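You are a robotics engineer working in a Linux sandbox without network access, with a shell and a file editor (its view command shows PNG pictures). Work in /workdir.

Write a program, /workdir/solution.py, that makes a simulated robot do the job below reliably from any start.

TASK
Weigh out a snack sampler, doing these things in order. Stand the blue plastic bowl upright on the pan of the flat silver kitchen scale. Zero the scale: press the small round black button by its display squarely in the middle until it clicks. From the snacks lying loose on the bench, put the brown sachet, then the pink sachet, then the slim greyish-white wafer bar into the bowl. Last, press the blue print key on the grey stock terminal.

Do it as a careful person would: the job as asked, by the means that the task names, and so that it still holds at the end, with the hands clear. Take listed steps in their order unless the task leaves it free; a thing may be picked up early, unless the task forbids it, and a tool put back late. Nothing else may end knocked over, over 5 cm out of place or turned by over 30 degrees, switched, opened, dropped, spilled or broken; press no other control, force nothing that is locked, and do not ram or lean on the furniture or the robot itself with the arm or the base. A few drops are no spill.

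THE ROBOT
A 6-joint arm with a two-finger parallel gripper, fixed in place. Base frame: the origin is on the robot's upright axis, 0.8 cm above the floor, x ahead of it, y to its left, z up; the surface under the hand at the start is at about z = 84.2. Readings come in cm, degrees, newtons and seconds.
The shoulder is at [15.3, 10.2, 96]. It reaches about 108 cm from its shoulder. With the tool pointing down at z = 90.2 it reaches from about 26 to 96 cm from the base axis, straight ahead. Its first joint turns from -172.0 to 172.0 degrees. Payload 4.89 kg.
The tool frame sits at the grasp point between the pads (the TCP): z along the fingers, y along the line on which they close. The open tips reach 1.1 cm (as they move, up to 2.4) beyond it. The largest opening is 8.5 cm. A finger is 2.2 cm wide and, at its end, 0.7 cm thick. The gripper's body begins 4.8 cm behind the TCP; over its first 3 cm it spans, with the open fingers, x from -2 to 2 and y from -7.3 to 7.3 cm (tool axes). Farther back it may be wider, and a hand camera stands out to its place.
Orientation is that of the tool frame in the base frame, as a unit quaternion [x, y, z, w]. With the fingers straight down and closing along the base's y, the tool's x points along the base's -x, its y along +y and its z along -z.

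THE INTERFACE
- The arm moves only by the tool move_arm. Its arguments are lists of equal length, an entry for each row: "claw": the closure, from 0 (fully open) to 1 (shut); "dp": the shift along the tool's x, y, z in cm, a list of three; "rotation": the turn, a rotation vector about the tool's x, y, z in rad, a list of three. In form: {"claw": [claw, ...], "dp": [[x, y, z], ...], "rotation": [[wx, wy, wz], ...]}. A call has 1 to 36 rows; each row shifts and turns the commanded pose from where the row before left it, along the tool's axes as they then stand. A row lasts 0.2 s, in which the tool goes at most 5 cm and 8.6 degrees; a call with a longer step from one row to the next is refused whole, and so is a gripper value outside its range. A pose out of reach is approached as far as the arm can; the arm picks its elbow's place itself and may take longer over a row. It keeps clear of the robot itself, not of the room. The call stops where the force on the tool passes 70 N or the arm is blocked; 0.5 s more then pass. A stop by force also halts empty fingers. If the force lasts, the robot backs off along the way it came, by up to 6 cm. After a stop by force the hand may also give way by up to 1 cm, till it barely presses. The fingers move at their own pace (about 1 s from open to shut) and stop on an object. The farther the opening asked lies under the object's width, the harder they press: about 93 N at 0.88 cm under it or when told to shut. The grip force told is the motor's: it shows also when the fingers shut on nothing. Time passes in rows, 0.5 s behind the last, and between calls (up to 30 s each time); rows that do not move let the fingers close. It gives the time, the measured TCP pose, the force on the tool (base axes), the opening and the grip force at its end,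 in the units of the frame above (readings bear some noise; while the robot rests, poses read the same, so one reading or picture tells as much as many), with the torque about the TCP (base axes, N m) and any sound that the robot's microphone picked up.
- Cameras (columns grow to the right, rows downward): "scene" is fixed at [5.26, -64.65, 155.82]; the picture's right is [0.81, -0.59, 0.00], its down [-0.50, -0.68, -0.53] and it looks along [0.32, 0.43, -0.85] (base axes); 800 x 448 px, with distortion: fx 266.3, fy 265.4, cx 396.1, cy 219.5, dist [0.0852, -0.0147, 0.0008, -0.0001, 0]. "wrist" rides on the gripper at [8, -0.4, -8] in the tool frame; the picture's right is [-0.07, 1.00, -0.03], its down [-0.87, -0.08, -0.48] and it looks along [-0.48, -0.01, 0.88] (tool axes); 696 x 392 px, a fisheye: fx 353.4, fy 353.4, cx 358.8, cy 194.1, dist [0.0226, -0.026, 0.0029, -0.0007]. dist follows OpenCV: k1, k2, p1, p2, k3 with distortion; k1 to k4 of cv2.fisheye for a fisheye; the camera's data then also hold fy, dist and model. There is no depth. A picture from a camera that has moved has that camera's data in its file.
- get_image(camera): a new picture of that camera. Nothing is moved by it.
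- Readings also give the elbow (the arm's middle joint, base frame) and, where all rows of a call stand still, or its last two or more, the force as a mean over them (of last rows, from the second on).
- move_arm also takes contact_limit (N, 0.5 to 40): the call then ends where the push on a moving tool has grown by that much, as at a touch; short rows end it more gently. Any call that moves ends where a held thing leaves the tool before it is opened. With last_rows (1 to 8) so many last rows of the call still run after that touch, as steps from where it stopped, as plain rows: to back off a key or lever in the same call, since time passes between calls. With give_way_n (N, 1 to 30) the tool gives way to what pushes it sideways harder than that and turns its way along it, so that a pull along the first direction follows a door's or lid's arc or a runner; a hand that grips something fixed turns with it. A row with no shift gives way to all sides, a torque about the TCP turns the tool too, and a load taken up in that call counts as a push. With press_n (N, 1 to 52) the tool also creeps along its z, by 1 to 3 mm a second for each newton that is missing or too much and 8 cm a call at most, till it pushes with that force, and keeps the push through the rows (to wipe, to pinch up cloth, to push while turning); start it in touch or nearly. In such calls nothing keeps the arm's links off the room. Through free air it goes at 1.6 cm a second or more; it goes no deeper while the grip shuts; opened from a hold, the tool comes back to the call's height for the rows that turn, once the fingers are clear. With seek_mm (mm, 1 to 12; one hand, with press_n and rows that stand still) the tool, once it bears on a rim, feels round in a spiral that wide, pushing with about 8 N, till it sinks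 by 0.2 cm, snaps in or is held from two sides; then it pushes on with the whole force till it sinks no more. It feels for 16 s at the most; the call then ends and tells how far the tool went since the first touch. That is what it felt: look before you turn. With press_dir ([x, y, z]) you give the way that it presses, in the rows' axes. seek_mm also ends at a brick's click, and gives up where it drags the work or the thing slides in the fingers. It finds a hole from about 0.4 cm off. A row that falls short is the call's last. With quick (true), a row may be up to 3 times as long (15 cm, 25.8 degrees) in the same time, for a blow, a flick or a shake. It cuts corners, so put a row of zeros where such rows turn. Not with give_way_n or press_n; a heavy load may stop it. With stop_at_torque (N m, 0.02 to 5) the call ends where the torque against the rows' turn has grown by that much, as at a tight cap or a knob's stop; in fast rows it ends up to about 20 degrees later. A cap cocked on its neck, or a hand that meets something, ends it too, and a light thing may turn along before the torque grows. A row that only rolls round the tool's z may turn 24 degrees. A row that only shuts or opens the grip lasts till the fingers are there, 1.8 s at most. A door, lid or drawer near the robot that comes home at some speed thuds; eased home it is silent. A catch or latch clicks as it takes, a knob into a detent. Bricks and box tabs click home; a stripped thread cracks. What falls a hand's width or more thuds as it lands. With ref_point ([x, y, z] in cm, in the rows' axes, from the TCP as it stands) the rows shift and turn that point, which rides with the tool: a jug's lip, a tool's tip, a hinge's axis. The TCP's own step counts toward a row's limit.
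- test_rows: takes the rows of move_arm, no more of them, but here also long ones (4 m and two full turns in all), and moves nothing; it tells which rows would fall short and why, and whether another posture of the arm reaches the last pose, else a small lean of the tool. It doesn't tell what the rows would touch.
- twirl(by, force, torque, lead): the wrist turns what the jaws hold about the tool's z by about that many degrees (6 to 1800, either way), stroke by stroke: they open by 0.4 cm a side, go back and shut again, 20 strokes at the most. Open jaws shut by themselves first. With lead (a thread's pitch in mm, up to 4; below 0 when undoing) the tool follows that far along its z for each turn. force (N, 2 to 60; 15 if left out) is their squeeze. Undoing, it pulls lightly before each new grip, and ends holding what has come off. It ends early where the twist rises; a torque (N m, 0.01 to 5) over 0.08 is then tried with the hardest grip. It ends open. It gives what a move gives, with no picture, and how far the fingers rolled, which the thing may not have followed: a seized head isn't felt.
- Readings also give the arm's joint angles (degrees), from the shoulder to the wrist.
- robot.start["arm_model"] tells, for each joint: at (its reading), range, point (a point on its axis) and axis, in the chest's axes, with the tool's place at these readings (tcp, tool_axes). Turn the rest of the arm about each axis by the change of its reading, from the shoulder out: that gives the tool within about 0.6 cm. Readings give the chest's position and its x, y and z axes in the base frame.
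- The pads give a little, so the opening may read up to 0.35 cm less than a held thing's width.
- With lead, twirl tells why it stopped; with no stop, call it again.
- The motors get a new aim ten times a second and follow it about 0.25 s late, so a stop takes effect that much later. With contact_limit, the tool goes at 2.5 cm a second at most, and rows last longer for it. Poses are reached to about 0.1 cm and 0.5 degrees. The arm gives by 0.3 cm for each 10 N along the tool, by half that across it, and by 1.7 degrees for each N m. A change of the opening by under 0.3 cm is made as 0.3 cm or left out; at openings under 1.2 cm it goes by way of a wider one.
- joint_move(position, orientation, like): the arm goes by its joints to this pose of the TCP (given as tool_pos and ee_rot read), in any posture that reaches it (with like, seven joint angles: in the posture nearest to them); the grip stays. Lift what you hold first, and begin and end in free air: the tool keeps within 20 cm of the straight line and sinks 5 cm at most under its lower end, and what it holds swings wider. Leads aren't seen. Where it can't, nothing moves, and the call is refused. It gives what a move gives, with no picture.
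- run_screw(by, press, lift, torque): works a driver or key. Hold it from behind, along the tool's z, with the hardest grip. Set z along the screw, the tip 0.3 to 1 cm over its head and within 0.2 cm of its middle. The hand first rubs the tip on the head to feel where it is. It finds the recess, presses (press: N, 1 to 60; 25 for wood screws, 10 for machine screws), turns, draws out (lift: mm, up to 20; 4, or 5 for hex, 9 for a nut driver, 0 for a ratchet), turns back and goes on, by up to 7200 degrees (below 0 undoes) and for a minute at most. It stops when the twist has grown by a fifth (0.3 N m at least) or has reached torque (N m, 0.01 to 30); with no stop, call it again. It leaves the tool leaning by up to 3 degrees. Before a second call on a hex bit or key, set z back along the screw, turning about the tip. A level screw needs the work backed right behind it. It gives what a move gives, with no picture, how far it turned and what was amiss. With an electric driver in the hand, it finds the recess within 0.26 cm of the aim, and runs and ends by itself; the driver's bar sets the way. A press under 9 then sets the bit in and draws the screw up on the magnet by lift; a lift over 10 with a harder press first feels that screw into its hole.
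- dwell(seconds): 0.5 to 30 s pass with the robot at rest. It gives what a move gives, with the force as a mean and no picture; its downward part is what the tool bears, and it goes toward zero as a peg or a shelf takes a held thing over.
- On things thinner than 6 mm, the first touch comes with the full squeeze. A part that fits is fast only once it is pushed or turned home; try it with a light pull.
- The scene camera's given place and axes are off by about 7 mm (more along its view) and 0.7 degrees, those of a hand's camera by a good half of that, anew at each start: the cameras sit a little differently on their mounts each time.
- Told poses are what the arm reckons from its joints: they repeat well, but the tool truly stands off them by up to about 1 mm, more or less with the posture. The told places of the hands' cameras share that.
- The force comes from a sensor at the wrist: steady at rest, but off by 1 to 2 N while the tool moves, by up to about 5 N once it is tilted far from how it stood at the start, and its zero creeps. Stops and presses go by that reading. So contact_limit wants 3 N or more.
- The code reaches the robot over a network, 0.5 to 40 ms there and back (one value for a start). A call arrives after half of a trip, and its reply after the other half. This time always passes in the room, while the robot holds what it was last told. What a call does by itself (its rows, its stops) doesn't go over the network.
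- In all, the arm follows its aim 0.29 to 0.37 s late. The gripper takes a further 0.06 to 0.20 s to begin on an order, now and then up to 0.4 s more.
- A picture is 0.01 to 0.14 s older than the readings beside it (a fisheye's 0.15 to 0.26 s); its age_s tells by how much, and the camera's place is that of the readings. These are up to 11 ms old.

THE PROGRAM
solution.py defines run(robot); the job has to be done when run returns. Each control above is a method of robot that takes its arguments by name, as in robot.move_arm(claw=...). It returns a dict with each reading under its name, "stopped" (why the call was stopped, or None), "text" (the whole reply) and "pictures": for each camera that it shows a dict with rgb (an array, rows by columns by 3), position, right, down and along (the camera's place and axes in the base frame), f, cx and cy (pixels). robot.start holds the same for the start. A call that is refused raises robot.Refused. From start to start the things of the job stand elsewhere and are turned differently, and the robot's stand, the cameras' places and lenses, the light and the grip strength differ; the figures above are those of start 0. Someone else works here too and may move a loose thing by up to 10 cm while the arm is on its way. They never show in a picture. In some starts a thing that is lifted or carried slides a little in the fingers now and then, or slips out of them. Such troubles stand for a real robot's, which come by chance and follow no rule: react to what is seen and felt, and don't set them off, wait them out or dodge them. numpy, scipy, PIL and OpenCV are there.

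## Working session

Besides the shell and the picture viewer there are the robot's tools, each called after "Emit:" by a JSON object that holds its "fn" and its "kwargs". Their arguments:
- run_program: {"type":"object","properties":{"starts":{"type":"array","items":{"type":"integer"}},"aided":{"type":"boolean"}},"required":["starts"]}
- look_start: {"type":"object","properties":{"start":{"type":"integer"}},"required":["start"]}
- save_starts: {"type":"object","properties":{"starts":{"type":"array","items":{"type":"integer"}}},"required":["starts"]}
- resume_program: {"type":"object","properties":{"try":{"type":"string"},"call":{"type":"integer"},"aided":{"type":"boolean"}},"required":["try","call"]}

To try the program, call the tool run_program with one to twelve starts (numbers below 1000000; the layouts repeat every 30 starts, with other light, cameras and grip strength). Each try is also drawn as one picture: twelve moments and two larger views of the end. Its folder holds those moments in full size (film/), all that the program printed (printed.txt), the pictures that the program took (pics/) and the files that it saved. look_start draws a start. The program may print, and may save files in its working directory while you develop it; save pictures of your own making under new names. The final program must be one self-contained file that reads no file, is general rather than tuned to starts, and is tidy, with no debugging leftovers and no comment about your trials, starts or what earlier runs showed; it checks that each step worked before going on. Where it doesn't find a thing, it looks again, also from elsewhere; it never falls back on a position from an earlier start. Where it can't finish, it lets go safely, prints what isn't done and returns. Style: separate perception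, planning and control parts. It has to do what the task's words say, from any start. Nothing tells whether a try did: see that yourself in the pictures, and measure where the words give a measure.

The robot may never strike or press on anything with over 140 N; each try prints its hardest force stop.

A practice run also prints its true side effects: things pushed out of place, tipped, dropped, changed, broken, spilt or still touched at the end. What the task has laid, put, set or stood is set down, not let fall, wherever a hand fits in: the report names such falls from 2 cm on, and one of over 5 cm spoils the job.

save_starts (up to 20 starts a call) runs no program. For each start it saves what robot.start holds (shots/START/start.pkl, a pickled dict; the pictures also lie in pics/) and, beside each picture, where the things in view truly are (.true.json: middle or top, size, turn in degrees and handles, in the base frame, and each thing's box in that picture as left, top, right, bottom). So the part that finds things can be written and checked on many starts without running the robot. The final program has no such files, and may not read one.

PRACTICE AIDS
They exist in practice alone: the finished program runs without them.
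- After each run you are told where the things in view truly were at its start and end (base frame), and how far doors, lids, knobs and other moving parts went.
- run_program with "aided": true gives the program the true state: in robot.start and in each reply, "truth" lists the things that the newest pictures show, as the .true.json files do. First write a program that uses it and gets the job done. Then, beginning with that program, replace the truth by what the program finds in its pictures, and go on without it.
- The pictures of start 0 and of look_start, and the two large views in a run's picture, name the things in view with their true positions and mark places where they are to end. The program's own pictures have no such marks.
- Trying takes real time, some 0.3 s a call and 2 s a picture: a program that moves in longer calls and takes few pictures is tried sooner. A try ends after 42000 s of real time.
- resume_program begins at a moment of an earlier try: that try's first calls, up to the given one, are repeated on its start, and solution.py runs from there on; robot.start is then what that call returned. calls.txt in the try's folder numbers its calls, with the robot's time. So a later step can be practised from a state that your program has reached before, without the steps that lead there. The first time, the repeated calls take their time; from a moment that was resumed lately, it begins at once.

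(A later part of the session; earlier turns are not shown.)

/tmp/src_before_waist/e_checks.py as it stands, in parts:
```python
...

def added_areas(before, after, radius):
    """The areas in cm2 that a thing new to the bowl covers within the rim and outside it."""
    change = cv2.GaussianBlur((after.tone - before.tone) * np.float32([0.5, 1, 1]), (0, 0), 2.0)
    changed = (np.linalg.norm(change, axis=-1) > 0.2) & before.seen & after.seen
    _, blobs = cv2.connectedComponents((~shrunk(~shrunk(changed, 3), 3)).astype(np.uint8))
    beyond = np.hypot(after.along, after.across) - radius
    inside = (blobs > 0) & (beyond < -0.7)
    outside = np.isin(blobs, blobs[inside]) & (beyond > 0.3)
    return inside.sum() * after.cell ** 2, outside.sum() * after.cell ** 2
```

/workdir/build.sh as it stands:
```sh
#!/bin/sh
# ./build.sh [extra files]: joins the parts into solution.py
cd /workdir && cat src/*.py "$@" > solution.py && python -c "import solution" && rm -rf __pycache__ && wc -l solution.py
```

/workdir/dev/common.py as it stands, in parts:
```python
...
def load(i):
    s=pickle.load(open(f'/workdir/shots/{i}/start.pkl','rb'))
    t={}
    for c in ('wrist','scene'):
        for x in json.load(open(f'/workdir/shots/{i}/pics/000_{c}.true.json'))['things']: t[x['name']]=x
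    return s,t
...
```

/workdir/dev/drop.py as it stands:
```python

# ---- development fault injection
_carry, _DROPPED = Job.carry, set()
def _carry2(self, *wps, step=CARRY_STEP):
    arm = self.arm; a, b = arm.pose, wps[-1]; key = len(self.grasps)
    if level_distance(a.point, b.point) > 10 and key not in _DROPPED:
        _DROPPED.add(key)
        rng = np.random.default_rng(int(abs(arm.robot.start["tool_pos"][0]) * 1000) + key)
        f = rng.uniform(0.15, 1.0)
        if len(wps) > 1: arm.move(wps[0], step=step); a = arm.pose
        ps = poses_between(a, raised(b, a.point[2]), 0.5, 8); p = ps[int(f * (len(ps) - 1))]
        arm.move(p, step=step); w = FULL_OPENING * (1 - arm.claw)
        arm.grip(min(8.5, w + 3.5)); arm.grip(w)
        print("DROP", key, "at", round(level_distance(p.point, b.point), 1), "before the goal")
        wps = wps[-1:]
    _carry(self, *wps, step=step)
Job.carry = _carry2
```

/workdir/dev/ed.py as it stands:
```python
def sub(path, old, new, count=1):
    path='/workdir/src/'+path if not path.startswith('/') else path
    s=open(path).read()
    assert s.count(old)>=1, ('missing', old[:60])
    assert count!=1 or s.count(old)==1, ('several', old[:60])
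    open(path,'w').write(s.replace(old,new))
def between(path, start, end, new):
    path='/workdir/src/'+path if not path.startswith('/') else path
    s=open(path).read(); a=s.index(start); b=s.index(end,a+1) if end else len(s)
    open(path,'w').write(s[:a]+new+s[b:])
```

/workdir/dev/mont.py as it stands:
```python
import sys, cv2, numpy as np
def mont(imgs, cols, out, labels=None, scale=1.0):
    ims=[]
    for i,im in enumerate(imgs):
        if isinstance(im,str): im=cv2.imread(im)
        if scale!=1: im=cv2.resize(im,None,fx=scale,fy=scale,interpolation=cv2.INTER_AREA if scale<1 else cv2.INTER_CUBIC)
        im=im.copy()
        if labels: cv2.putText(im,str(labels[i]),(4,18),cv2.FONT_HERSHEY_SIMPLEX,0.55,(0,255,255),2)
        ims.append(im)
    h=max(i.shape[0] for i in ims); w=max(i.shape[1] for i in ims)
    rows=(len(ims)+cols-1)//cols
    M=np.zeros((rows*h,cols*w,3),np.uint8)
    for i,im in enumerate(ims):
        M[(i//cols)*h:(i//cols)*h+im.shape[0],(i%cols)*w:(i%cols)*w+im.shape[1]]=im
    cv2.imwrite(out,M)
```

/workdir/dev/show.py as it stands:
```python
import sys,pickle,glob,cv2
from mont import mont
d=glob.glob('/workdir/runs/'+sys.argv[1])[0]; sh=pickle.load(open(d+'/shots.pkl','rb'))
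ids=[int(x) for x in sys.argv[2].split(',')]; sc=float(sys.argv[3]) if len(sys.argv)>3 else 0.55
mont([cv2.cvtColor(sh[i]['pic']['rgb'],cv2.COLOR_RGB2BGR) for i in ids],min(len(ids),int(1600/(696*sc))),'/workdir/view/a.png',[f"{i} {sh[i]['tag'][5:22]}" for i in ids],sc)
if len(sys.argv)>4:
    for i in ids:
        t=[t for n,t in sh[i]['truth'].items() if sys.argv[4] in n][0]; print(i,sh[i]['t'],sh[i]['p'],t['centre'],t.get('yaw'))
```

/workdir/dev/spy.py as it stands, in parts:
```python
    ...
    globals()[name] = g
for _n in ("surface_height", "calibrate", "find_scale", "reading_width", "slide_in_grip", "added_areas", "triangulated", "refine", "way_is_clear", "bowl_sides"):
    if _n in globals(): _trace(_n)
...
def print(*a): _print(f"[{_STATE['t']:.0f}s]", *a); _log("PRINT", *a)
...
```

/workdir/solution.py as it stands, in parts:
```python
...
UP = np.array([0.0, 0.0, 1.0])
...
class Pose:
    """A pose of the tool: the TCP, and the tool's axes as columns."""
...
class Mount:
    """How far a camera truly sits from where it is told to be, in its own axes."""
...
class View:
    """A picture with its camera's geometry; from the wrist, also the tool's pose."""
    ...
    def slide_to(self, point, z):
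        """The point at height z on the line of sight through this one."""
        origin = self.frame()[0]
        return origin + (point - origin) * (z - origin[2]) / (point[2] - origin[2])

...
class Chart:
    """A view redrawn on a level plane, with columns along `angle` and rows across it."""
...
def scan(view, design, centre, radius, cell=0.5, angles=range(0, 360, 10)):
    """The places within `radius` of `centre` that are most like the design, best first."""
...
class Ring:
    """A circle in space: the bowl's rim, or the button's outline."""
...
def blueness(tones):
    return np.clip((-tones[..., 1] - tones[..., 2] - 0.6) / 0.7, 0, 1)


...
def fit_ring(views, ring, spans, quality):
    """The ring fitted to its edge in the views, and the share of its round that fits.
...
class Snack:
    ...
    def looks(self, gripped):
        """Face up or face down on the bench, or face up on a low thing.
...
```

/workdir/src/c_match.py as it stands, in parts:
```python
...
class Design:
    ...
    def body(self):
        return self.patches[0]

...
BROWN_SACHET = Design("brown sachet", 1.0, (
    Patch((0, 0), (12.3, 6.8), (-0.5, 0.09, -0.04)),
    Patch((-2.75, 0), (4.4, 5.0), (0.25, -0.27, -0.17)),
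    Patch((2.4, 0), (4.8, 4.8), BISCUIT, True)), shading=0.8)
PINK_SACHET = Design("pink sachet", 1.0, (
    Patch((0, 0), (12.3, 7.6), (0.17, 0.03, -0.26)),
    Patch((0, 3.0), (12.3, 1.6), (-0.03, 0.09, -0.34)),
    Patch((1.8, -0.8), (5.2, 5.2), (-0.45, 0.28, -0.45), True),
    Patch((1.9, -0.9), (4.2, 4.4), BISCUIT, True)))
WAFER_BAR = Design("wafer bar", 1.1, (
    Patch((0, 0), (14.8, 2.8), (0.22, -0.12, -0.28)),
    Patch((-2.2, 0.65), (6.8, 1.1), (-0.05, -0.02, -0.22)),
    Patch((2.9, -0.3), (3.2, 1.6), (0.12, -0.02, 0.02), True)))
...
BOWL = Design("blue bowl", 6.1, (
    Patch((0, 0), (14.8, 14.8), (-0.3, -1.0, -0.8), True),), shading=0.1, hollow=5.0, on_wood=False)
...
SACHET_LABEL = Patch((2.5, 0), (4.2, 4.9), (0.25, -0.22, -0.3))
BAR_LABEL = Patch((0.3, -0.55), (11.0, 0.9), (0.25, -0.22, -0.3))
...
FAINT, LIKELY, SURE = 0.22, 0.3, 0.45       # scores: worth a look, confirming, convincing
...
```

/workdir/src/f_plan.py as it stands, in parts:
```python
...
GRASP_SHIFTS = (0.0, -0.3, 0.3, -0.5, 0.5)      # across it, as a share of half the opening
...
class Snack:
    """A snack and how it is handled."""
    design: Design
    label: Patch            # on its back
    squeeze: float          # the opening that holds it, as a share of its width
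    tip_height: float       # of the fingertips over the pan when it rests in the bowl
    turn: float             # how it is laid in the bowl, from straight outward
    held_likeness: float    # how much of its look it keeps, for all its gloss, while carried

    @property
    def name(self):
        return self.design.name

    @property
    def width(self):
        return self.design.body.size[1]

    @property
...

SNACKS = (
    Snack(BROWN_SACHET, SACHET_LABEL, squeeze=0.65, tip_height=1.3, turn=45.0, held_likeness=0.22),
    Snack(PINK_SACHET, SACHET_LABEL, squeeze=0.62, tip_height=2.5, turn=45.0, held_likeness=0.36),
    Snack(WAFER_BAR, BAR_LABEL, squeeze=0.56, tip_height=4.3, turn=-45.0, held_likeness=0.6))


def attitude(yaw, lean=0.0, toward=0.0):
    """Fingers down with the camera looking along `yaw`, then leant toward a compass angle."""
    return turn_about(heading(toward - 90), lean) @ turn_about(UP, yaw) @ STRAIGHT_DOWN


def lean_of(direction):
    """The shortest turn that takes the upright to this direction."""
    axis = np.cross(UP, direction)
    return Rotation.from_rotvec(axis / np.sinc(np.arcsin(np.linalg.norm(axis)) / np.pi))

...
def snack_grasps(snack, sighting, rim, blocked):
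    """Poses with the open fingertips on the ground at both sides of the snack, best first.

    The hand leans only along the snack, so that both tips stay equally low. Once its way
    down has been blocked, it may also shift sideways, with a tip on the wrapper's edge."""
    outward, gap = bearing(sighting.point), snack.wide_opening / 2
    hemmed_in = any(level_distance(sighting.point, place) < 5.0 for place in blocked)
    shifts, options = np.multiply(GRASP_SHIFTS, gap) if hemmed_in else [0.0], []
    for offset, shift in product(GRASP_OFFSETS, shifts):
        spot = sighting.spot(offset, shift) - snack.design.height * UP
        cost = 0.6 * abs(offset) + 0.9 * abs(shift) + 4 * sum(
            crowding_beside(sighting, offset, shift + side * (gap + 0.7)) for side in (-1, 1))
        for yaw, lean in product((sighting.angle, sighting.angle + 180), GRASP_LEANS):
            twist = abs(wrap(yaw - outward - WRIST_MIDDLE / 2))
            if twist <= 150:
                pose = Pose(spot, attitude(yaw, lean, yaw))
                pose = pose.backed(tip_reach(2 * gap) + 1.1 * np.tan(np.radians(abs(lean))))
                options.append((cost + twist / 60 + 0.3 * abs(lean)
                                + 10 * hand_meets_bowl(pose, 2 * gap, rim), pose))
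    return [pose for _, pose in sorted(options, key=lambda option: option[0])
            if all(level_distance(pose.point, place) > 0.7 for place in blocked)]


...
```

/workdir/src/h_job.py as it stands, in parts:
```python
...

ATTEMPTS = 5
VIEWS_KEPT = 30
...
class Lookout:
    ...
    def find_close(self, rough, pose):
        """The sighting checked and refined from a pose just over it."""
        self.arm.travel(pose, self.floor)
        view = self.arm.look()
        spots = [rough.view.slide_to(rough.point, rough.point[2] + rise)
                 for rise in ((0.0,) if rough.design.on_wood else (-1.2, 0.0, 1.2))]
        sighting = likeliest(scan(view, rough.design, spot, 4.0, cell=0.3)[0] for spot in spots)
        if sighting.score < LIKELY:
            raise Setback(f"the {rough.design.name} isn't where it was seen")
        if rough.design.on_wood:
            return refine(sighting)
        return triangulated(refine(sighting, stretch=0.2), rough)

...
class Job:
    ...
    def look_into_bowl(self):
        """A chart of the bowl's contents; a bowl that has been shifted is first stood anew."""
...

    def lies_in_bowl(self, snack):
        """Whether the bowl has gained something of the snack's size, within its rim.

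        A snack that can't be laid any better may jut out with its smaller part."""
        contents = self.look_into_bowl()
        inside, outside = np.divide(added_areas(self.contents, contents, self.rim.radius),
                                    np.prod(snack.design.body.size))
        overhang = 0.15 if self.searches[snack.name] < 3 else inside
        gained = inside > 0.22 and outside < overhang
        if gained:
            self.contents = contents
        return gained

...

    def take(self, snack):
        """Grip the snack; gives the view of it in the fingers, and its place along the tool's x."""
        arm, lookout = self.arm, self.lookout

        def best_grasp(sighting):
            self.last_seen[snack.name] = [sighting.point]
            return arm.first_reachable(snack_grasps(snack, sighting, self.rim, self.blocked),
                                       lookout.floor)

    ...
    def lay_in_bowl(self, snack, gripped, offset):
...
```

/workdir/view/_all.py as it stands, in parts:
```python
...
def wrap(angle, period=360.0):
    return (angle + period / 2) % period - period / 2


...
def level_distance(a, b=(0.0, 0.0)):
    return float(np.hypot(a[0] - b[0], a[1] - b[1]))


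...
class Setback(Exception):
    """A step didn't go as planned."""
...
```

```bash
cd /workdir/dev && cat > t_added3.py <<'EOF'
import sys,pickle,glob,re
sys.path.insert(0,'/workdir'); sys.dont_write_bytecode=True
from solution import *
np.set_printoptions(precision=2,suppress=True)
def view_of(s): return View(s['pic'],Mount(*s['mount']),Pose(s['p'],s['R']),s['w'])
def areas(before,after,radius):
    change = cv2.GaussianBlur((after.tone - before.tone) * np.float32([0.5, 1, 1]), (0, 0), 2.0)
    changed = (np.linalg.norm(change, axis=-1) > 0.2) & before.seen & after.seen
    changed &= blueness(after.tone)<0.5
    beyond = np.hypot(after.along, after.across) - radius
    inside = changed & (beyond < -0.7)
    return inside.sum()*after.cell**2, (np.median(after.tone[inside],0) if inside.sum()>50 else None)
for d in sorted(sum((glob.glob('/workdir/runs/'+a) for a in sys.argv[1:]),[])):
    sh=pickle.load(open(d+'/shots.pkl','rb')); prev=None; out=[]
    for i,s in enumerate(sh):
        if not s['tag'].startswith('look<look_into_bowl'): continue
        v=view_of(s); rim=Ring(s['p']-12*UP,7.4,UP)
        rim,share=fit_ring([v],rim,(2.5,1,.6),blueness)
        ch=Chart(v,rim.centre,0.85*14.8,0.15)
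        if prev is not None:
            a,t=areas(prev,ch,rim.radius)
            if t is not None: out.append(f"#{i} {a:.0f} {t}")
        prev=ch
    print(d[-12:],'  '.join(out))
EOF
python t_added3.py '032_*' '028_*' '027_*'
```

```text
027_start129 #26 51 [-0.49  0.06 -0.16]  #32 58 [-0.12  0.1  -0.36]  #40 32 [ 0.17 -0.09 -0.42]
027_start131 #29 53 [-0.52 -0.03 -0.19]  #35 58 [-0.19  0.02 -0.31]  #41 32 [ 0.11 -0.13 -0.34]
027_start133 #26 53 [-0.54  0.02 -0.13]  #32 67 [-0.26  0.09 -0.3 ]  #38 33 [ 0.02 -0.11 -0.29]
027_start134 #26 51 [-0.45  0.02 -0.21]  #32 60 [-0.17  0.06 -0.35]  #38 35 [ 0.2  -0.09 -0.37]
027_start135 #26 53 [-0.48 -0.01 -0.21]  #32 60 [-0.15  0.03 -0.33]  #38 32 [ 0.08 -0.1  -0.35]
027_start136 #29 51 [-0.54 -0.01 -0.17]  #35 58 [-0.21  0.04 -0.29]  #41 30 [ 0.04 -0.11 -0.33]
027_start137 #26 53 [-0.54  0.03 -0.21]  #32 64 [-0.2   0.07 -0.34]  #38 32 [ 0.13 -0.09 -0.34]
027_start138 #28 52 [-0.47 -0.02 -0.13]  #34 65 [-0.21  0.04 -0.28]  #40 31 [ 0.06 -0.13 -0.33]
027_start139 #26 51 [-0.5  -0.05 -0.15]  #32 58 [-0.18  0.02 -0.3 ]  #38 32 [ 0.09 -0.16 -0.37]
027_start147 #48 52 [-0.49  0.03 -0.13]  #54 60 [-0.12  0.08 -0.3 ]  #60 34 [ 0.08 -0.1  -0.34]
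027_start148 #26 51 [-0.56  0.01 -0.23]  #32 57 [-0.3   0.07 -0.38]  #38 34 [-0.05 -0.1  -0.39]
027_start149 #26 54 [-0.51  0.02 -0.16]  #32 59 [-0.2   0.07 -0.29]  #38 32 [-0.03 -0.07 -0.33]
028_start128 #26 53 [-0.53 -0.01 -0.1 ]  #32 62 [-0.27  0.05 -0.22]  #38 31 [ 0.05 -0.11 -0.26]
028_start132 #29 54 [-0.56 -0.01 -0.1 ]  #35 59 [-0.23  0.04 -0.23]  #41 30 [ 0.05 -0.1  -0.29]
028_start136 #26 52 [-0.52 -0.02 -0.16]  #32 56 [-0.21  0.04 -0.29]  #38 31 [ 0.01 -0.11 -0.32]
028_start140 #26 53 [-0.51 -0.02 -0.15]  #32 65 [-0.17  0.06 -0.26]  #38 33 [ 0.15 -0.1  -0.28]
028_start141 #26 51 [-0.57 -0.01 -0.17]  #32 58 [-0.25  0.04 -0.34]  #38 31 [ 0.03 -0.14 -0.35]
028_start142 #26 53 [-0.46 -0.01 -0.09]  #32 66 [-0.09  0.03 -0.25]  #38 34 [ 0.12 -0.13 -0.32]
028_start143 #26 53 [-0.51  0.01 -0.1 ]  #32 55 [-0.15  0.07 -0.24]  #38 35 [ 0.09 -0.11 -0.28]
028_start144 #26 52 [-0.5   0.03 -0.19]  #32 65 [-0.1   0.05 -0.34]  #38 32 [ 0.15 -0.13 -0.35]
028_start147 #30 52 [-0.49  0.04 -0.13]  #36 58 [-0.15  0.07 -0.3 ]  #42 32 [ 0.13 -0.1  -0.34]
028_start150 #26 52 [-0.46 -0.01 -0.19]  #32 65 [-0.19  0.06 -0.32]  #38 29 [ 0.   -0.11 -0.36]
028_start151 #26 52 [-0.45  0.01 -0.17]  #32 62 [-0.12  0.05 -0.29]  #38 28 [ 0.14 -0.11 -0.3 ]
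028_start152 #26 52 [-0.54 -0.01 -0.14]  #32 66 [-0.21  0.04 -0.28]  #38 32 [ 0.06 -0.12 -0.3 ]
032_start155 #29 47 [-0.47  0.01 -0.15]  #64 64 [-0.29  0.05 -0.27]  #78 30 [ 0.01 -0.13 -0.28]
032_start161 #39 39 [-0.51 -0.04 -0.18]  #51 36 [-0.61  0.01 -0.16]  #57 1 [-0.54 -0.16 -0.33]  #64 28 [-0.1  -0.15 -0.32]
032_start164 #36 49 [-0.47 -0.01 -0.22]
```

```bash
cd /workdir/dev && cat > e12.py <<'EOF'
from ed import *
sub('e_checks.py','''def added_areas(before, after, radius):
    """The areas in cm2 that a thing new to the bowl covers within the rim and outside it."""
''','''def addition(before, after, radius):
    """What is new to the bowl: its areas in cm2 within the rim and outside it, and its tone."""
''')
sub('e_checks.py','''    return inside.sum() * after.cell ** 2, outside.sum() * after.cell ** 2
''','''    wrapper = inside & changed & (blueness(after.tone) < 0.5)
    tone = np.median(after.tone[wrapper], 0) if wrapper.any() else np.array(BOWL.body.tone)
    return inside.sum() * after.cell ** 2, outside.sum() * after.cell ** 2, tone
''')
sub('f_plan.py','''    held_likeness: float    # how much of its look it keeps, for all its gloss, while carried
''','''    held_likeness: float    # how much of its look it keeps, for all its gloss, while carried
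    tone_in_bowl: tuple     # its overall tone in the bowl's shade
''')
between('f_plan.py','SNACKS = (','def attitude','''SNACKS = (
    Snack(BROWN_SACHET, SACHET_LABEL, squeeze=0.65, tip_height=1.3, turn=45.0,
          held_likeness=0.22, tone_in_bowl=(-0.51, 0.0, -0.16)),
    Snack(PINK_SACHET, SACHET_LABEL, squeeze=0.62, tip_height=2.5, turn=45.0,
          held_likeness=0.36, tone_in_bowl=(-0.19, 0.05, -0.3)),
    Snack(WAFER_BAR, BAR_LABEL, squeeze=0.56, tip_height=4.3, turn=-45.0,
          held_likeness=0.6, tone_in_bowl=(0.07, -0.11, -0.33)))


def snack_with_tone(tone):
    """The snack that comes nearest to this tone when it lies in the bowl."""
    return min(SNACKS, key=lambda snack: np.linalg.norm((tone - snack.tone_in_bowl) * (1, 2, 1)))


''')
EOF
cat ed.py; grep -n "scan pink\|PRINT\|refine" ../runs/032_start164/log.txt | tail -30
```

```text
def sub(path, old, new, count=1):
    path='/workdir/src/'+path if not path.startswith('/') else path
    s=open(path).read()
    assert s.count(old)>=1, ('missing', old[:60])
    assert count!=1 or s.count(old)==1, ('several', old[:60])
    open(path,'w').write(s.replace(old,new))
def between(path, start, end, new):
    path='/workdir/src/'+path if not path.startswith('/') else path
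    s=open(path).read(); a=s.index(start); b=s.index(end,a+1) if end else len(s)
    open(path,'w').write(s[:a]+new+s[b:])
126: 308.2 #44  scan pink sachet (S4[ 35.91 -35.24  90.84] a330 s0.14 z1.00, S4[ 40.11 -38.04  90.84] a190 s0.11 z1.00)
127: 311.1 #45  scan pink sachet (S4[67.76 -9.03 85.34] a300 s0.45 z1.00, S4[63.21 -6.93 85.34] a220 s0.12 z1.00)
128: 311.1 #45  scan pink sachet (S2[ 65.31 -10.08  85.34] a260 s0.34 z1.00, S2[66.01 -4.48 85.34] a100 s0.25 z1.00)
129: 311.1 #45  scan pink sachet (S4[66.71 -9.03 87.14] a300 s0.40 z1.00, S4[ 60.41 -27.23  87.14] a120 s0.08 z1.00)
130: 311.1 #45  scan pink sachet (S4[60.76 -9.38 90.84] a230 s0.10 z1.00, S4[ 64.96 -16.38  90.84] a330 s0.07 z1.00)
131: 311.1 #45  refine S4[67.75 -9.22 85.34] a297 s0.45 z0.95
132: 315.1 #46  scan pink sachet (S4[67.45 -9.82 85.34] a300 s0.28 z1.00)
133: 315.1 #46  PRINT Setback while trying to put the pink sachet into the bowl: the pink sachet isn't where it was seen
136: 324.2 #48  scan pink sachet (S4[67.4  -9.22 85.34] a300 s0.47 z1.00, S4[ 68.1  -15.52  85.34] a0 s0.15 z1.00)
137: 324.2 #48  scan pink sachet (S2[ 64.95 -10.27  85.34] a260 s0.33 z1.00, S2[65.65 -4.32 85.34] a100 s0.24 z1.00)
138: 324.2 #48  scan pink sachet (S4[66.7  -8.87 87.14] a300 s0.47 z1.00, S4[81.4  -9.57 87.14] a220 s0.12 z1.00)
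139: 324.2 #48  scan pink sachet (S4[65.3  -8.52 90.84] a300 s0.31 z1.00, S4[80.   -9.92 90.84] a220 s0.15 z1.00)
140: 324.2 #48  refine S4[67.5  -9.42 85.34] a300 s0.47 z0.95
141: 328.4 #49  scan pink sachet (S4[ 67.5  -10.02  85.34] a300 s0.25 z1.00)
142: 328.4 #49  PRINT Setback while trying to put the pink sachet into the bowl: the pink sachet isn't where it was seen
145: 337.4 #51  scan pink sachet (S4[67.5  -9.42 85.34] a300 s0.47 z1.00, S4[ 68.2  -15.72  85.34] a0 s0.14 z1.00)
146: 337.4 #51  scan pink sachet (S2[ 65.05 -10.47  85.34] a260 s0.33 z1.00, S2[ 77.65 -16.42  85.34] a270 s0.25 z1.00)
147: 337.4 #51  scan pink sachet (S4[66.8  -9.07 87.14] a300 s0.45 z1.00, S4[81.5  -9.42 87.14] a220 s0.12 z1.00)
148: 337.4 #51  scan pink sachet (S4[65.75 -9.07 90.84] a310 s0.26 z1.00, S4[ 80.1  -10.12  90.84] a220 s0.15 z1.00)
149: 337.4 #51  refine S4[67.47 -9.44 85.34] a300 s0.47 z0.95
150: 341.5 #52  scan pink sachet (S4[ 67.47 -10.04  85.34] a300 s0.25 z1.00)
151: 341.5 #52  PRINT Setback while trying to put the pink sachet into the bowl: the pink sachet isn't where it was seen
154: 350.7 #54  scan pink sachet (S4[67.12 -9.09 85.34] a300 s0.48 z1.00, S4[67.12 -3.84 85.34] a60 s0.14 z1.00)
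155: 350.7 #54  scan pink sachet (S2[ 65.02 -10.49  85.34] a260 s0.33 z1.00, S2[ 77.62 -16.44  85.34] a260 s0.23 z1.00)
156: 350.7 #54  scan pink sachet (S4[66.77 -9.09 87.14] a300 s0.45 z1.00, S4[81.47 -9.44 87.14] a220 s0.13 z1.00)
157: 350.7 #54  scan pink sachet (S4[65.72 -9.09 90.84] a310 s0.26 z1.00, S4[ 80.07 -10.14  90.84] a220 s0.15 z1.00)
158: 350.7 #54  refine S4[67.42 -9.42 85.34] a301 s0.48 z0.94
159: 354.9 #55  scan pink sachet (S4[ 67.42 -10.02  85.34] a300 s0.25 z1.00)
160: 354.9 #55  PRINT Setback while trying to put the pink sachet into the bowl: the pink sachet isn't where it was seen
161: 357.3 #55  PRINT Not done: put the pink sachet into the bowl; put the wafer bar into the bowl; press the print key
```

```bash
cd /workdir/dev && python show.py 032_start164 54,55 0.9 && cat > /tmp/t1.py <<'EOF'
import sys,pickle
sys.path.insert(0,'/workdir'); sys.dont_write_bytecode=True
from solution import *
np.set_printoptions(precision=2,suppress=True)
def view_of(s): return View(s['pic'],Mount(*s['mount']),Pose(s['p'],s['R']),s['w'])
sh=pickle.load(open('/workdir/runs/032_start164/shots.pkl','rb'))
a,b=view_of(sh[54]),view_of(sh[55]); p=np.array([67.42,-9.42,85.34])
for d in SNACKS[1].looks(True)[:3]:
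  for rise in (-1.2,0,.6,1.2,1.8,2.4):
    s=scan(b,d,a.slide_to(p,p[2]+rise),4.0,cell=.3)[0]; print(d.height,len(d.patches),rise,s.point,s.angle,round(s.score,2))
print([t for n,t in sh[55]['truth'].items() if 'pink' in n])
EOF
python /tmp/t1.py
```

```text
1.0 4 -1.2 [ 68.13 -10.98  84.14] 300.0 0.17
1.0 4 0 [ 67.42 -10.02  85.34] 300.0 0.25
1.0 4 0.6 [67.22 -9.39 85.94] 300.0 0.23
1.0 4 1.2 [66.71 -8.76 86.54] 300.0 0.21
1.0 4 1.8 [66.21 -8.13 87.14] 300.0 0.17
1.0 4 2.4 [65.71 -7.5  87.74] 300.0 0.16
1.0 2 -1.2 [65.73 -6.48 84.14] 70.0 0.2
1.0 2 0 [ 67.72 -10.62  85.34] 120.0 0.2
1.0 2 0.6 [65.12 -7.29 85.94] 240.0 0.2
1.0 2 1.2 [65.21 -6.06 86.54] 60.0 0.17
1.0 2 1.8 [65.61 -7.53 87.14] 120.0 0.24
1.0 2 2.4 [65.41 -7.2  87.74] 120.0 0.25
2.8 4 -1.2 [ 67.53 -11.28  84.14] 310.0 0.2
2.8 4 0 [ 66.82 -10.32  85.34] 310.0 0.18
2.8 4 0.6 [67.22 -9.69 85.94] 300.0 0.2
2.8 4 1.2 [66.71 -9.06 86.54] 310.0 0.18
2.8 4 1.8 [68.01 -5.73 87.14] 80.0 0.07
2.8 4 2.4 [67.81 -5.7  87.74] 70.0 0.08
[]
```

View /workdir/view/a.png

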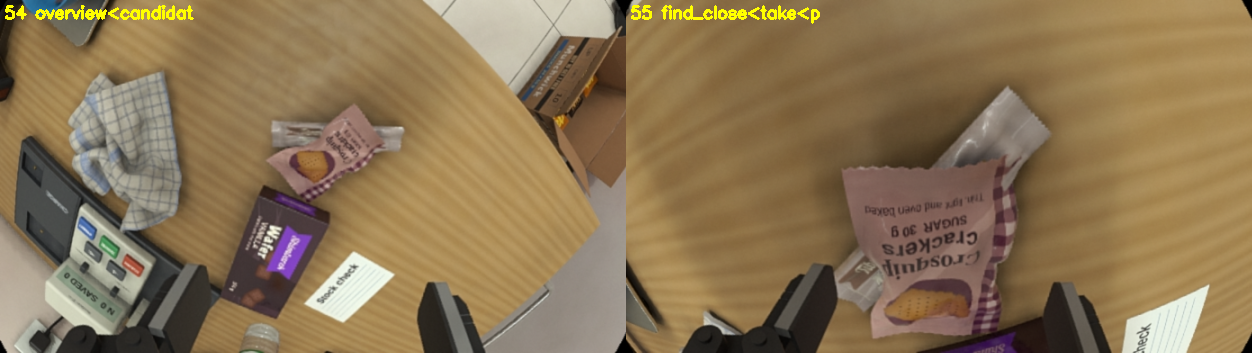

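```bash
cd /workdir/dev && cp -r ../src /tmp/src_before_e12 && cat >> e12.py <<'EOF'
sub('h_job.py','''        if sighting.score < LIKELY:
            raise Setback(f"the {rough.design.name} isn't where it was seen")
''','''        unmoved = (level_distance(sighting.point, rough.point) < 1.2
                   and abs(wrap(sighting.angle - rough.angle)) < 12.0)
        if sighting.score < (FAINT if unmoved else LIKELY):
            raise Setback(f"the {rough.design.name} isn't where it was seen")
''')
between('h_job.py','    def lies_in_bowl','    def take(','''    def lies_in_bowl(self, snack, just_laid):
        """Whether the bowl has gained something of the snack's size, within its rim.

        Unless it was just laid there, it also has to be known by its colour. A snack
        that can't be laid any better may jut out with its smaller part."""
        contents = self.look_into_bowl()
        *areas, tone = addition(self.contents, contents, self.rim.radius)
        inside, outside = np.divide(areas, np.prod(snack.design.body.size))
        overhang = 0.15 if self.searches[snack.name] < 3 else inside
        known = just_laid or snack_with_tone(tone) is snack
        gained = known and inside > 0.22 and outside < overhang
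        if gained:
            self.contents = contents
        return gained

    def put_in_bowl(self, snack):
        if self.contents is None:
            self.contents = self.look_into_bowl()
        if self.grasps[snack.name] and self.lies_in_bowl(snack, just_laid=False):
            return
        self.lay_in_bowl(snack, *self.take(snack))
        if not self.lies_in_bowl(snack, just_laid=True):
            raise Setback("it doesn't lie within the bowl")

''')
sub('/workdir/dev/spy.py','"added_areas"','"addition"')
EOF
PYTHONPATH=. python e12.py && cd .. && ./build.sh dev/spy.py dev/drop.py
```

```text
1479 solution.py
```

Emit:
{"fn": "run_program", "kwargs": {"starts": [161,164], "aided": true}}

```text
start 161: the program ran to its end; ended at 244 s after 210 calls; force stops 0; side effects: s cocoa was dropped, not set down; cocoa biscuit sachet was let fall 11 cm into its place; picture: runs/033_start161/film.png
truly, at the start (base frame, cm): plastic bowl middle [47.0, -16.9, 88.1], turned -149.0 degrees; kitchen scale pan top [30.7, -43.7, 86.9], turned -139.0 degrees; kitchen scale tare button middle [19.7, -39.5, 87.0], slid to -0.0 (shut 0.0, open 0.2); cocoa biscuit sachet middle [9.1, -44.1, 85.9], turned -12.0 degrees; sugar cracker sachet middle [71.4, -12.9, 85.9], turned 130.0 degrees; coconut wafer bar middle [55.6, -6.8, 86.0], turned -124.0 degrees; print key middle [67.4, -54.9, 89.4], slid to -0.0 (shut 0.0, open 0.3); kitchen scale middle [29.5, -42.3, 86.0], turned -139.0 degrees; checked cloth middle [57.7, -44.3, 87.1], its own corners [[62.9, -53.5, 85.3], [51.4, -52.3, 85.4], [49.9, -34.1, 85.3], [68.9, -46.7, 89.5]], 36% lying open; scanner trigger middle [39.4, -67.4, 88.4], slid to -0.0 (shut 0.0, open 0.4); barcode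 scanner middle [38.4, -65.6, 88.4], turned -174.0 degrees; save key middle [71.1, -51.8, 89.4], slid to -0.0 (shut 0.0, open 0.3); plus key middle [71.8, -56.4, 89.4], slid to -0.0 (shut 0.0, open 0.3); clear key middle [74.7, -48.6, 89.4], slid to -0.0 (shut 0.0, open 0.3)
truly, at the end (base frame, cm): plastic bowl middle [30.9, -43.1, 89.9], turned -147.0 degrees; kitchen scale pan top [30.7, -43.7, 86.9], turned -139.0 degrees; kitchen scale tare button middle [19.7, -39.4, 87.0], slid to -0.0 (shut 0.0, open 0.2); cocoa biscuit sachet middle [13.5, -44.6, 85.7]; sugar cracker sachet middle [71.4, -12.9, 85.9], turned 130.0 degrees; print key middle [67.4, -54.9, 89.4], slid to -0.0 (shut 0.0, open 0.3); kitchen scale middle [29.5, -42.3, 86.0], turned -139.0 degrees; chocolate wafer box middle [15.4, -78.3, 86.7], turned -102.0 degrees; scanner trigger middle [39.4, -67.4, 88.4], slid to -0.0 (shut 0.0, open 0.4); barcode scanner middle [38.4, -65.6, 88.4], turned -174.0 degrees
truly, parts that move: kitchen scale tare button slides from 0 (shut) to 2 (open) mm: -0 at the start, -0 to 2 on the way, -0 at the end; print key slides from 0 (shut) to 3 (open) mm: -0 at the start, -0 to -0 on the way, -0 at the end; scanner trigger slides from 0 (shut) to 4 (open) mm: -0 at the start, -0 to -0 on the way, -0 at the end; save key slides from 0 (shut) to 3 (open) mm: -0 at the start, -0 to -0 on the way, -0 at the end; plus key slides from 0 (shut) to 3 (open) mm: -0 at the start, -0 to -0 on the way, -0 at the end; clear key slides from 0 (shut) to 3 (open) mm: -0 at the start, -0 to -0 on the way, -0 at the end; top bench drawer slides from 0 (shut) to 495 (open) mm: 0 at the start, 0 to 0 on the way, 0 at the end
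[67s] DROP 0 at 4.0 before the goal
[133s] DROP 1 at 15.4 before the goal
[142s] Setback while trying to put the brown sachet into the bowl: it is no longer seen or felt between the fingers
[167s] Setback while trying to put the brown sachet into the bowl: a finger came down on something
[201s] Setback while trying to put the brown sachet into the bowl: it is no longer seen or felt between the fingers
[226s] Setback while trying to put the brown sachet into the bowl: a finger came down on something
[242s] Setback while trying to put the brown sachet into the bowl: a finger came down on something
[244s] Not done: put the brown sachet into the bowl; put the pink sachet into the bowl; put the wafer bar into the bowl; press the print key

start 164: the program ran to its end; ended at 493 s after 353 calls; force stops 0; side effects: none; picture: runs/033_start164/film.png
truly, at the start (base frame, cm): plastic bowl middle [43.6, -17.9, 87.5], turned -44.0 degrees; kitchen scale pan top [36.2, -40.2, 86.3], turned -135.0 degrees; kitchen scale tare button middle [25.0, -36.6, 86.4], slid to -0.0 (shut 0.0, open 0.2); cocoa biscuit sachet middle [13.5, -59.2, 85.3], turned 121.0 degrees; sugar cracker sachet middle [83.6, 6.7, 85.3], turned 177.0 degrees; coconut wafer bar middle [64.8, -8.3, 85.4], turned -3.0 degrees; print key middle [74.2, -47.1, 88.8], slid to -0.0 (shut 0.0, open 0.3); kitchen scale middle [34.9, -38.9, 85.4], turned -135.0 degrees
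truly, at the end (base frame, cm): plastic bowl middle [35.4, -39.9, 89.3], turned -24.0 degrees; kitchen scale tare button middle [25.0, -36.6, 86.4], slid to -0.0 (shut 0.0, open 0.2); cocoa biscuit sachet middle [36.1, -39.9, 88.4]; sugar cracker sachet middle [33.6, -40.3, 90.3]; coconut wafer bar middle [35.7, -40.4, 91.0]; print key middle [74.2, -47.1, 88.8], slid to -0.0 (shut 0.0, open 0.3); plus key middle [78.7, -48.1, 88.8], slid to -0.0 (shut 0.0, open 0.3); save key middle [77.5, -43.6, 88.8], slid to -0.0 (shut 0.0, open 0.3); minus key middle [82.2, -44.5, 88.8], slid to -0.0 (shut 0.0, open 0.3); terminal mode slider middle [82.0, -52.1, 89.2], slid to 0.0 (shut 0.0, open 1.6); clear key middle [80.8, -40.1, 88.8], slid to -0.0 (shut 0.0, open 0.3); stock terminal middle [81.3, -51.2, 90.2], turned -133.0 degrees; terminal power switch middle [86.7, -47.1, 89.2], slid to 1.6 (shut 0.0, open 1.6); checked cloth middle [63.5, -37.6, 86.5], its own corners [[69.7, -46.2, 84.7], [58.0, -46.2, 84.8], [54.6, -28.4, 84.7], [74.9, -38.8, 88.9]], 36% lying open; printer lid middle [96.5, -43.1, 94.1], turned to -0.0 degrees (shut 0.0, open 105.0); stock terminal cord middle [88.4, -65.2, 88.1]
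truly, parts that move: kitchen scale tare button slides from 0 (shut) to 2 (open) mm: -0 at the start, -0 to 2 on the way, -0 at the end; print key slides from 0 (shut) to 3 (open) mm: -0 at the start, -0 to 3 on the way, -0 at the end; scanner trigger slides from 0 (shut) to 4 (open) mm: -0 at the start, -0 to -0 on the way, -0 at the end; top bench drawer slides from 0 (shut) to 495 (open) mm: 0 at the start, 0 to 0 on the way, 0 at the end; save key slides from 0 (shut) to 3 (open) mm: -0 at the start, -0 to -0 on the way, -0 at the end; clear key slides from 0 (shut) to 3 (open) mm: -0 at the start, -0 to -0 on the way, -0 at the end; plus key slides from 0 (shut) to 3 (open) mm: -0 at the start, -0 to -0 on the way, -0 at the end; minus key slides from 0 (shut) to 3 (open) mm: -0 at the start, -0 to -0 on the way, -0 at the end
[64s] DROP 0 at 16.8 before the goal
[72s] Setback while trying to stand the bowl on the scale: the bowl didn't touch the pan
[173s] DROP 1 at 21.9 before the goal
[183s] Setback while trying to put the brown sachet into the bowl: it is no longer seen or felt between the fingers
[288s] DROP 2 at 42.9 before the goal
[298s] Setback while trying to put the pink sachet into the bowl: it is no longer seen or felt between the fingers
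[404s] DROP 3 at 28.7 before the goal
[413s] Setback while trying to put the wafer bar into the bowl: it is no longer seen or felt between the fingers
[493s] All steps are done.
```

```bash
cd /workdir/dev && sed -n 44,140p ../runs/033_start161/log.txt | cut -c1-200; python show.py 033_start161 28,29,32,33,34,38,39,42 0.55
```

```text
 131.6 #24  grip<lay_in_bowl<put_in_bowl [ 15.53 -43.77  98.81] F [-0.4, -0.2, 0.8] w 8.01 0.0   
 133.1 #24  grip<lay_in_bowl<put_in_bowl [ 15.53 -43.77  98.82] F [-0.2, -0.2, 0.9] w 4.4 0.1   
 133.1 #24  PRINT DROP 1 at 15.4 before the goal
 135.6 #24  move<carry<lay_in_bowl<put_in_bowl [ 30.82 -43.09  98.92] F [-0.4, -0.6, -0.4] w 4.4 0.1   
 136.6 #25  slide_in_grip brown sachet (3.000, 0.027)
 142.0 #25  holds False 0.1
 142.0 #25  PRINT Setback while trying to put the brown sachet into the bowl: it is no longer seen or felt between the fingers
 148.9 #25  feel<clear_hand [  9.09 -44.05  88.81] F [0.1, -0.7, 0.8] w 4.4 0.1   
 150.4 #25  grip<clear_hand [  9.09 -44.06  88.81] F [0.0, 0.2, 0.1] w 8.47 0.1   
 154.8 #26  fit_ring (R[ 30.87 -43.14  92.85] r7.46 t0.0, 1.000)
 154.8 #26  addition (0.000, 0.000, [-0.3 -1.  -0.8])
 157.1 #27  scan brown sachet (S3[ 17.92 -48.4   86.03] a310 s0.20 z1.00, S3[ 17.22 -40.7   86.03] a200 s0.09 z1.00)
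 157.1 #27  scan brown sachet (S2[ 17.22 -40.7   86.03] a30 s0.12 z1.00, S2[ 31.92 -56.1   86.03] a120 s0.05 z1.00)
 157.1 #27  scan brown sachet (S3[ 18.27 -47.7   87.83] a310 s0.22 z1.00, S3[ 17.22 -40.35  87.83] a210 s0.17 z1.00)
 157.1 #27  scan brown sachet (S3[ 18.97 -46.65  91.53] a310 s0.19 z1.00, S3[ 18.62 -39.65  91.53] a210 s0.12 z1.00)
 159.8 #28  scan brown sachet (S3[ 14.71 -43.58  86.03] a110 s0.63 z1.00, S3[ 16.11 -49.18  86.03] a280 s0.20 z1.00)
 159.8 #28  scan brown sachet (S2[ 14.71 -43.93  86.03] a290 s0.44 z1.00, S2[ 15.76 -48.83  86.03] a100 s0.19 z1.00)
 159.8 #28  scan brown sachet (S3[ 14.71 -42.88  87.83] a110 s0.57 z1.00, S3[ 16.11 -48.48  87.83] a280 s0.23 z1.00)
 159.8 #28  scan brown sachet (S3[ 14.71 -41.48  91.53] a110 s0.41 z1.00, S3[ 17.51 -46.38  91.53] a310 s0.19 z1.00)
 159.8 #28  refine S3[ 14.7  -43.64  86.03] a114 s0.63 z1.03
 163.2 #29  scan brown sachet (S3[ 14.7  -43.64  86.03] a110 s0.59 z1.00)
 163.2 #29  refine S3[ 14.71 -43.68  86.03] a113 s0.59 z1.00
 167.3 #29  feel<take<put_in_bowl [ 14.65 -43.68  87.94] F [-0.1, -0.5, 1.3] w 8.47 0.0  stopped in row 10: the force on the tool 
 167.3 #29  PRINT Setback while trying to put the brown sachet into the bowl: a finger came down on something
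 171.1 #30  fit_ring (R[ 30.89 -43.12  92.85] r7.46 t0.0, 1.000)
 171.1 #30  addition (0.000, 0.000, [-0.3 -1.  -0.8])
 174.0 #31  scan brown sachet (S3[ 14.71 -43.68  86.03] a110 s0.63 z1.00, S3[ 16.11 -49.28  86.03] a280 s0.20 z1.00)
 174.0 #31  scan brown sachet (S2[ 14.36 -44.03  86.03] a300 s0.44 z1.00, S2[ 17.86 -47.88  86.03] a140 s0.21 z1.00)
 174.0 #31  scan brown sachet (S3[ 14.71 -42.98  87.83] a110 s0.57 z1.00, S3[ 16.46 -48.23  87.83] a290 s0.22 z1.00)
 174.0 #31  scan brown sachet (S3[ 14.01 -41.58  91.53] a110 s0.39 z1.00, S3[ 16.46 -46.48  91.53] a300 s0.19 z1.00)
 174.0 #31  refine S3[ 14.65 -43.7   86.03] a115 s0.63 z1.02
 177.4 #32  scan brown sachet (S3[ 14.65 -43.7   86.03] a110 s0.54 z1.00)
 177.4 #32  refine S3[ 14.65 -43.74  86.03] a112 s0.54 z0.99
 183.0 #32  feel<take<put_in_bowl [ 12.69 -44.55  86.46] F [-0.1, -0.8, 2.6] w 8.51 1.2  stopped in row 18: the force on the tool 
 187.3 #32  pinch<take<put_in_bowl [ 12.72 -44.48  87.69] F [0.5, -0.2, 1.5] w 3.85 1.2   
 189.9 #33  move<carry<lay_in_bowl<put_in_bowl [ 12.65 -44.46  90.7 ] F [0.1, 0.0, -0.1] w 3.85 0.1   
 191.2 #33  move<carry<lay_in_bowl<put_in_bowl [ 12.73 -44.51  98.85] F [0.2, -0.1, 0.0] w 3.85 0.1   
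 192.2 #34  slide_in_grip brown sachet (1.200, 0.264)
 194.7 #34  move<carry<lay_in_bowl<put_in_bowl [ 30.84 -43.12  98.82] F [0.0, -0.3, -0.2] w 3.85 0.1   
 195.7 #35  slide_in_grip brown sachet (3.000, 0.016)
 201.1 #35  holds False 0.0
 201.1 #35  PRINT Setback while trying to put the brown sachet into the bowl: it is no longer seen or felt between the fingers
 207.2 #35  feel<clear_hand [ 12.64 -44.5   89.25] F [0.9, -0.7, 0.8] w 3.85 0.0   
 208.9 #35  grip<clear_hand [ 12.64 -44.5   89.25] F [0.7, -0.7, 0.9] w 8.51 0.1   
 213.1 #36  fit_ring (R[ 30.88 -43.12  92.85] r7.46 t0.0, 1.000)
 213.1 #36  addition (0.000, 0.000, [-0.3 -1.  -0.8])
 215.3 #37  scan brown sachet (S3[ 17.94 -48.02  86.03] a330 s0.18 z1.00, S3[ 19.69 -41.72  86.03] a180 s0.07 z1.00)
 215.3 #37  scan brown sachet (S2[ 17.59 -47.32  86.03] a180 s0.19 z1.00, S2[ 17.94 -39.97  86.03] a30 s0.12 z1.00)
 215.3 #37  scan brown sachet (S3[ 17.94 -48.02  87.83] a320 s0.24 z1.00, S3[ 34.39 -34.02  87.83] a0 s0.10 z1.00)
 215.3 #37  scan brown sachet (S3[ 17.94 -46.97  91.53] a300 s0.25 z1.00, S3[ 30.19 -30.87  91.53] a40 s0.12 z1.00)
 217.9 #38  scan brown sachet (S3[ 13.41 -44.5   86.03] a120 s0.64 z1.00, S3[ 16.21 -49.4   86.03] a300 s0.21 z1.00)
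 217.9 #38  scan brown sachet (S2[ 13.41 -44.85  86.03] a300 s0.47 z1.00, S2[ 15.51 -49.4   86.03] a120 s0.20 z1.00)
 217.9 #38  scan brown sachet (S3[ 13.41 -43.8   87.83] a120 s0.61 z1.00, S3[ 16.91 -48.35  87.83] a310 s0.24 z1.00)
 217.9 #38  scan brown sachet (S3[ 13.76 -42.4   91.53] a120 s0.45 z1.00, S3[ 16.56 -46.95  91.53] a300 s0.24 z1.00)
 217.9 #38  refine S3[ 13.41 -44.4   86.03] a123 s0.64 z1.05
 221.5 #39  scan brown sachet (S3[ 13.41 -44.4   86.03] a120 s0.58 z1.00)
 221.5 #39  refine S3[ 13.36 -44.49  86.03] a123 s0.58 z1.01
 226.2 #39  feel<take<put_in_bowl [ 13.35 -44.46  87.37] F [0.2, -0.6, 1.2] w 8.51 0.1  stopped in row 13: the force on the tool 
 226.2 #39  PRINT Setback while trying to put the brown sachet into the bowl: a finger came down on something
 230.7 #40  fit_ring (R[ 30.87 -43.12  92.85] r7.46 t0.0, 1.000)
 230.7 #40  addition (0.000, 0.000, [-0.3 -1.  -0.8])
 233.6 #41  scan brown sachet (S3[ 13.36 -44.49  86.03] a120 s0.68 z1.00, S3[ 16.16 -49.39  86.03] a300 s0.22 z1.00)
 233.6 #41  scan brown sachet (S2[ 13.36 -44.84  86.03] a300 s0.47 z1.00, S2[ 17.21 -48.34  86.03] a140 s0.22 z1.00)
 233.6 #41  scan brown sachet (S3[ 13.36 -43.79  87.83] a120 s0.62 z1.00, S3[ 16.51 -48.34  87.83] a310 s0.24 z1.00)
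 233.6 #41  scan brown sachet (S3[ 12.66 -42.39  91.53] a120 s0.47 z1.00, S3[ 15.11 -47.29  91.53] a290 s0.22 z1.00)
 233.6 #41  refine S3[ 13.32 -44.49  86.03] a123 s0.68 z1.03
 236.9 #42  scan brown sachet (S3[ 13.32 -44.49  86.03] a120 s0.57 z1.00)
 236.9 #42  refine S3[ 13.32 -44.57  86.03] a121 s0.57 z1.01
 241.7 #42  feel<take<put_in_bowl [ 13.88 -45.39  87.37] F [-0.1, -0.2, 0.8] w 8.51 0.1  stopped in row 14: the force on the tool 
 241.7 #42  PRINT Setback while trying to put the brown sachet into the bowl: a finger came down on something
 244.1 #42  PRINT Not done: put the brown sachet into the bowl; put the pink sachet into the bowl; put the wafer bar into the bowl; press the print key
 244.1 #42  cpu 11.4
```

View /workdir/view/a.png

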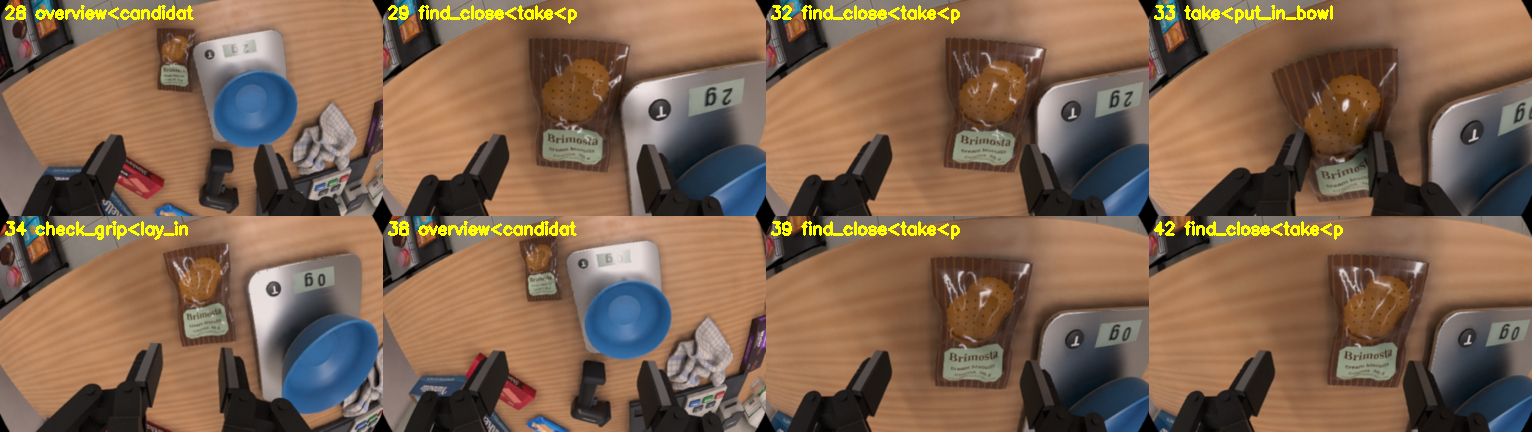

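```bash
cd /workdir/dev && cat > e13.py <<'EOF'
from ed import *
sub('h_job.py','ATTEMPTS = 5','ATTEMPTS = 8')
sub('f_plan.py','''    down has been blocked, it may also shift sideways, with a tip on the wrapper's edge."""''',
'''    down has been blocked, it seeks more room, if need be with a tip on the wrapper's edge."""''')
sub('f_plan.py','''    shifts, options = np.multiply(GRASP_SHIFTS, gap) if hemmed_in else [0.0], []
''','''    shifts, room = (np.multiply(GRASP_SHIFTS, gap), 1.4) if hemmed_in else ([0.0], 0.7)
    options = []
''')
sub('f_plan.py','side * (gap + 0.7))','side * (gap + room))')
EOF
PYTHONPATH=. python e13.py && cd .. && ./build.sh dev/spy.py dev/drop.py
```

```text
1480 solution.py
```

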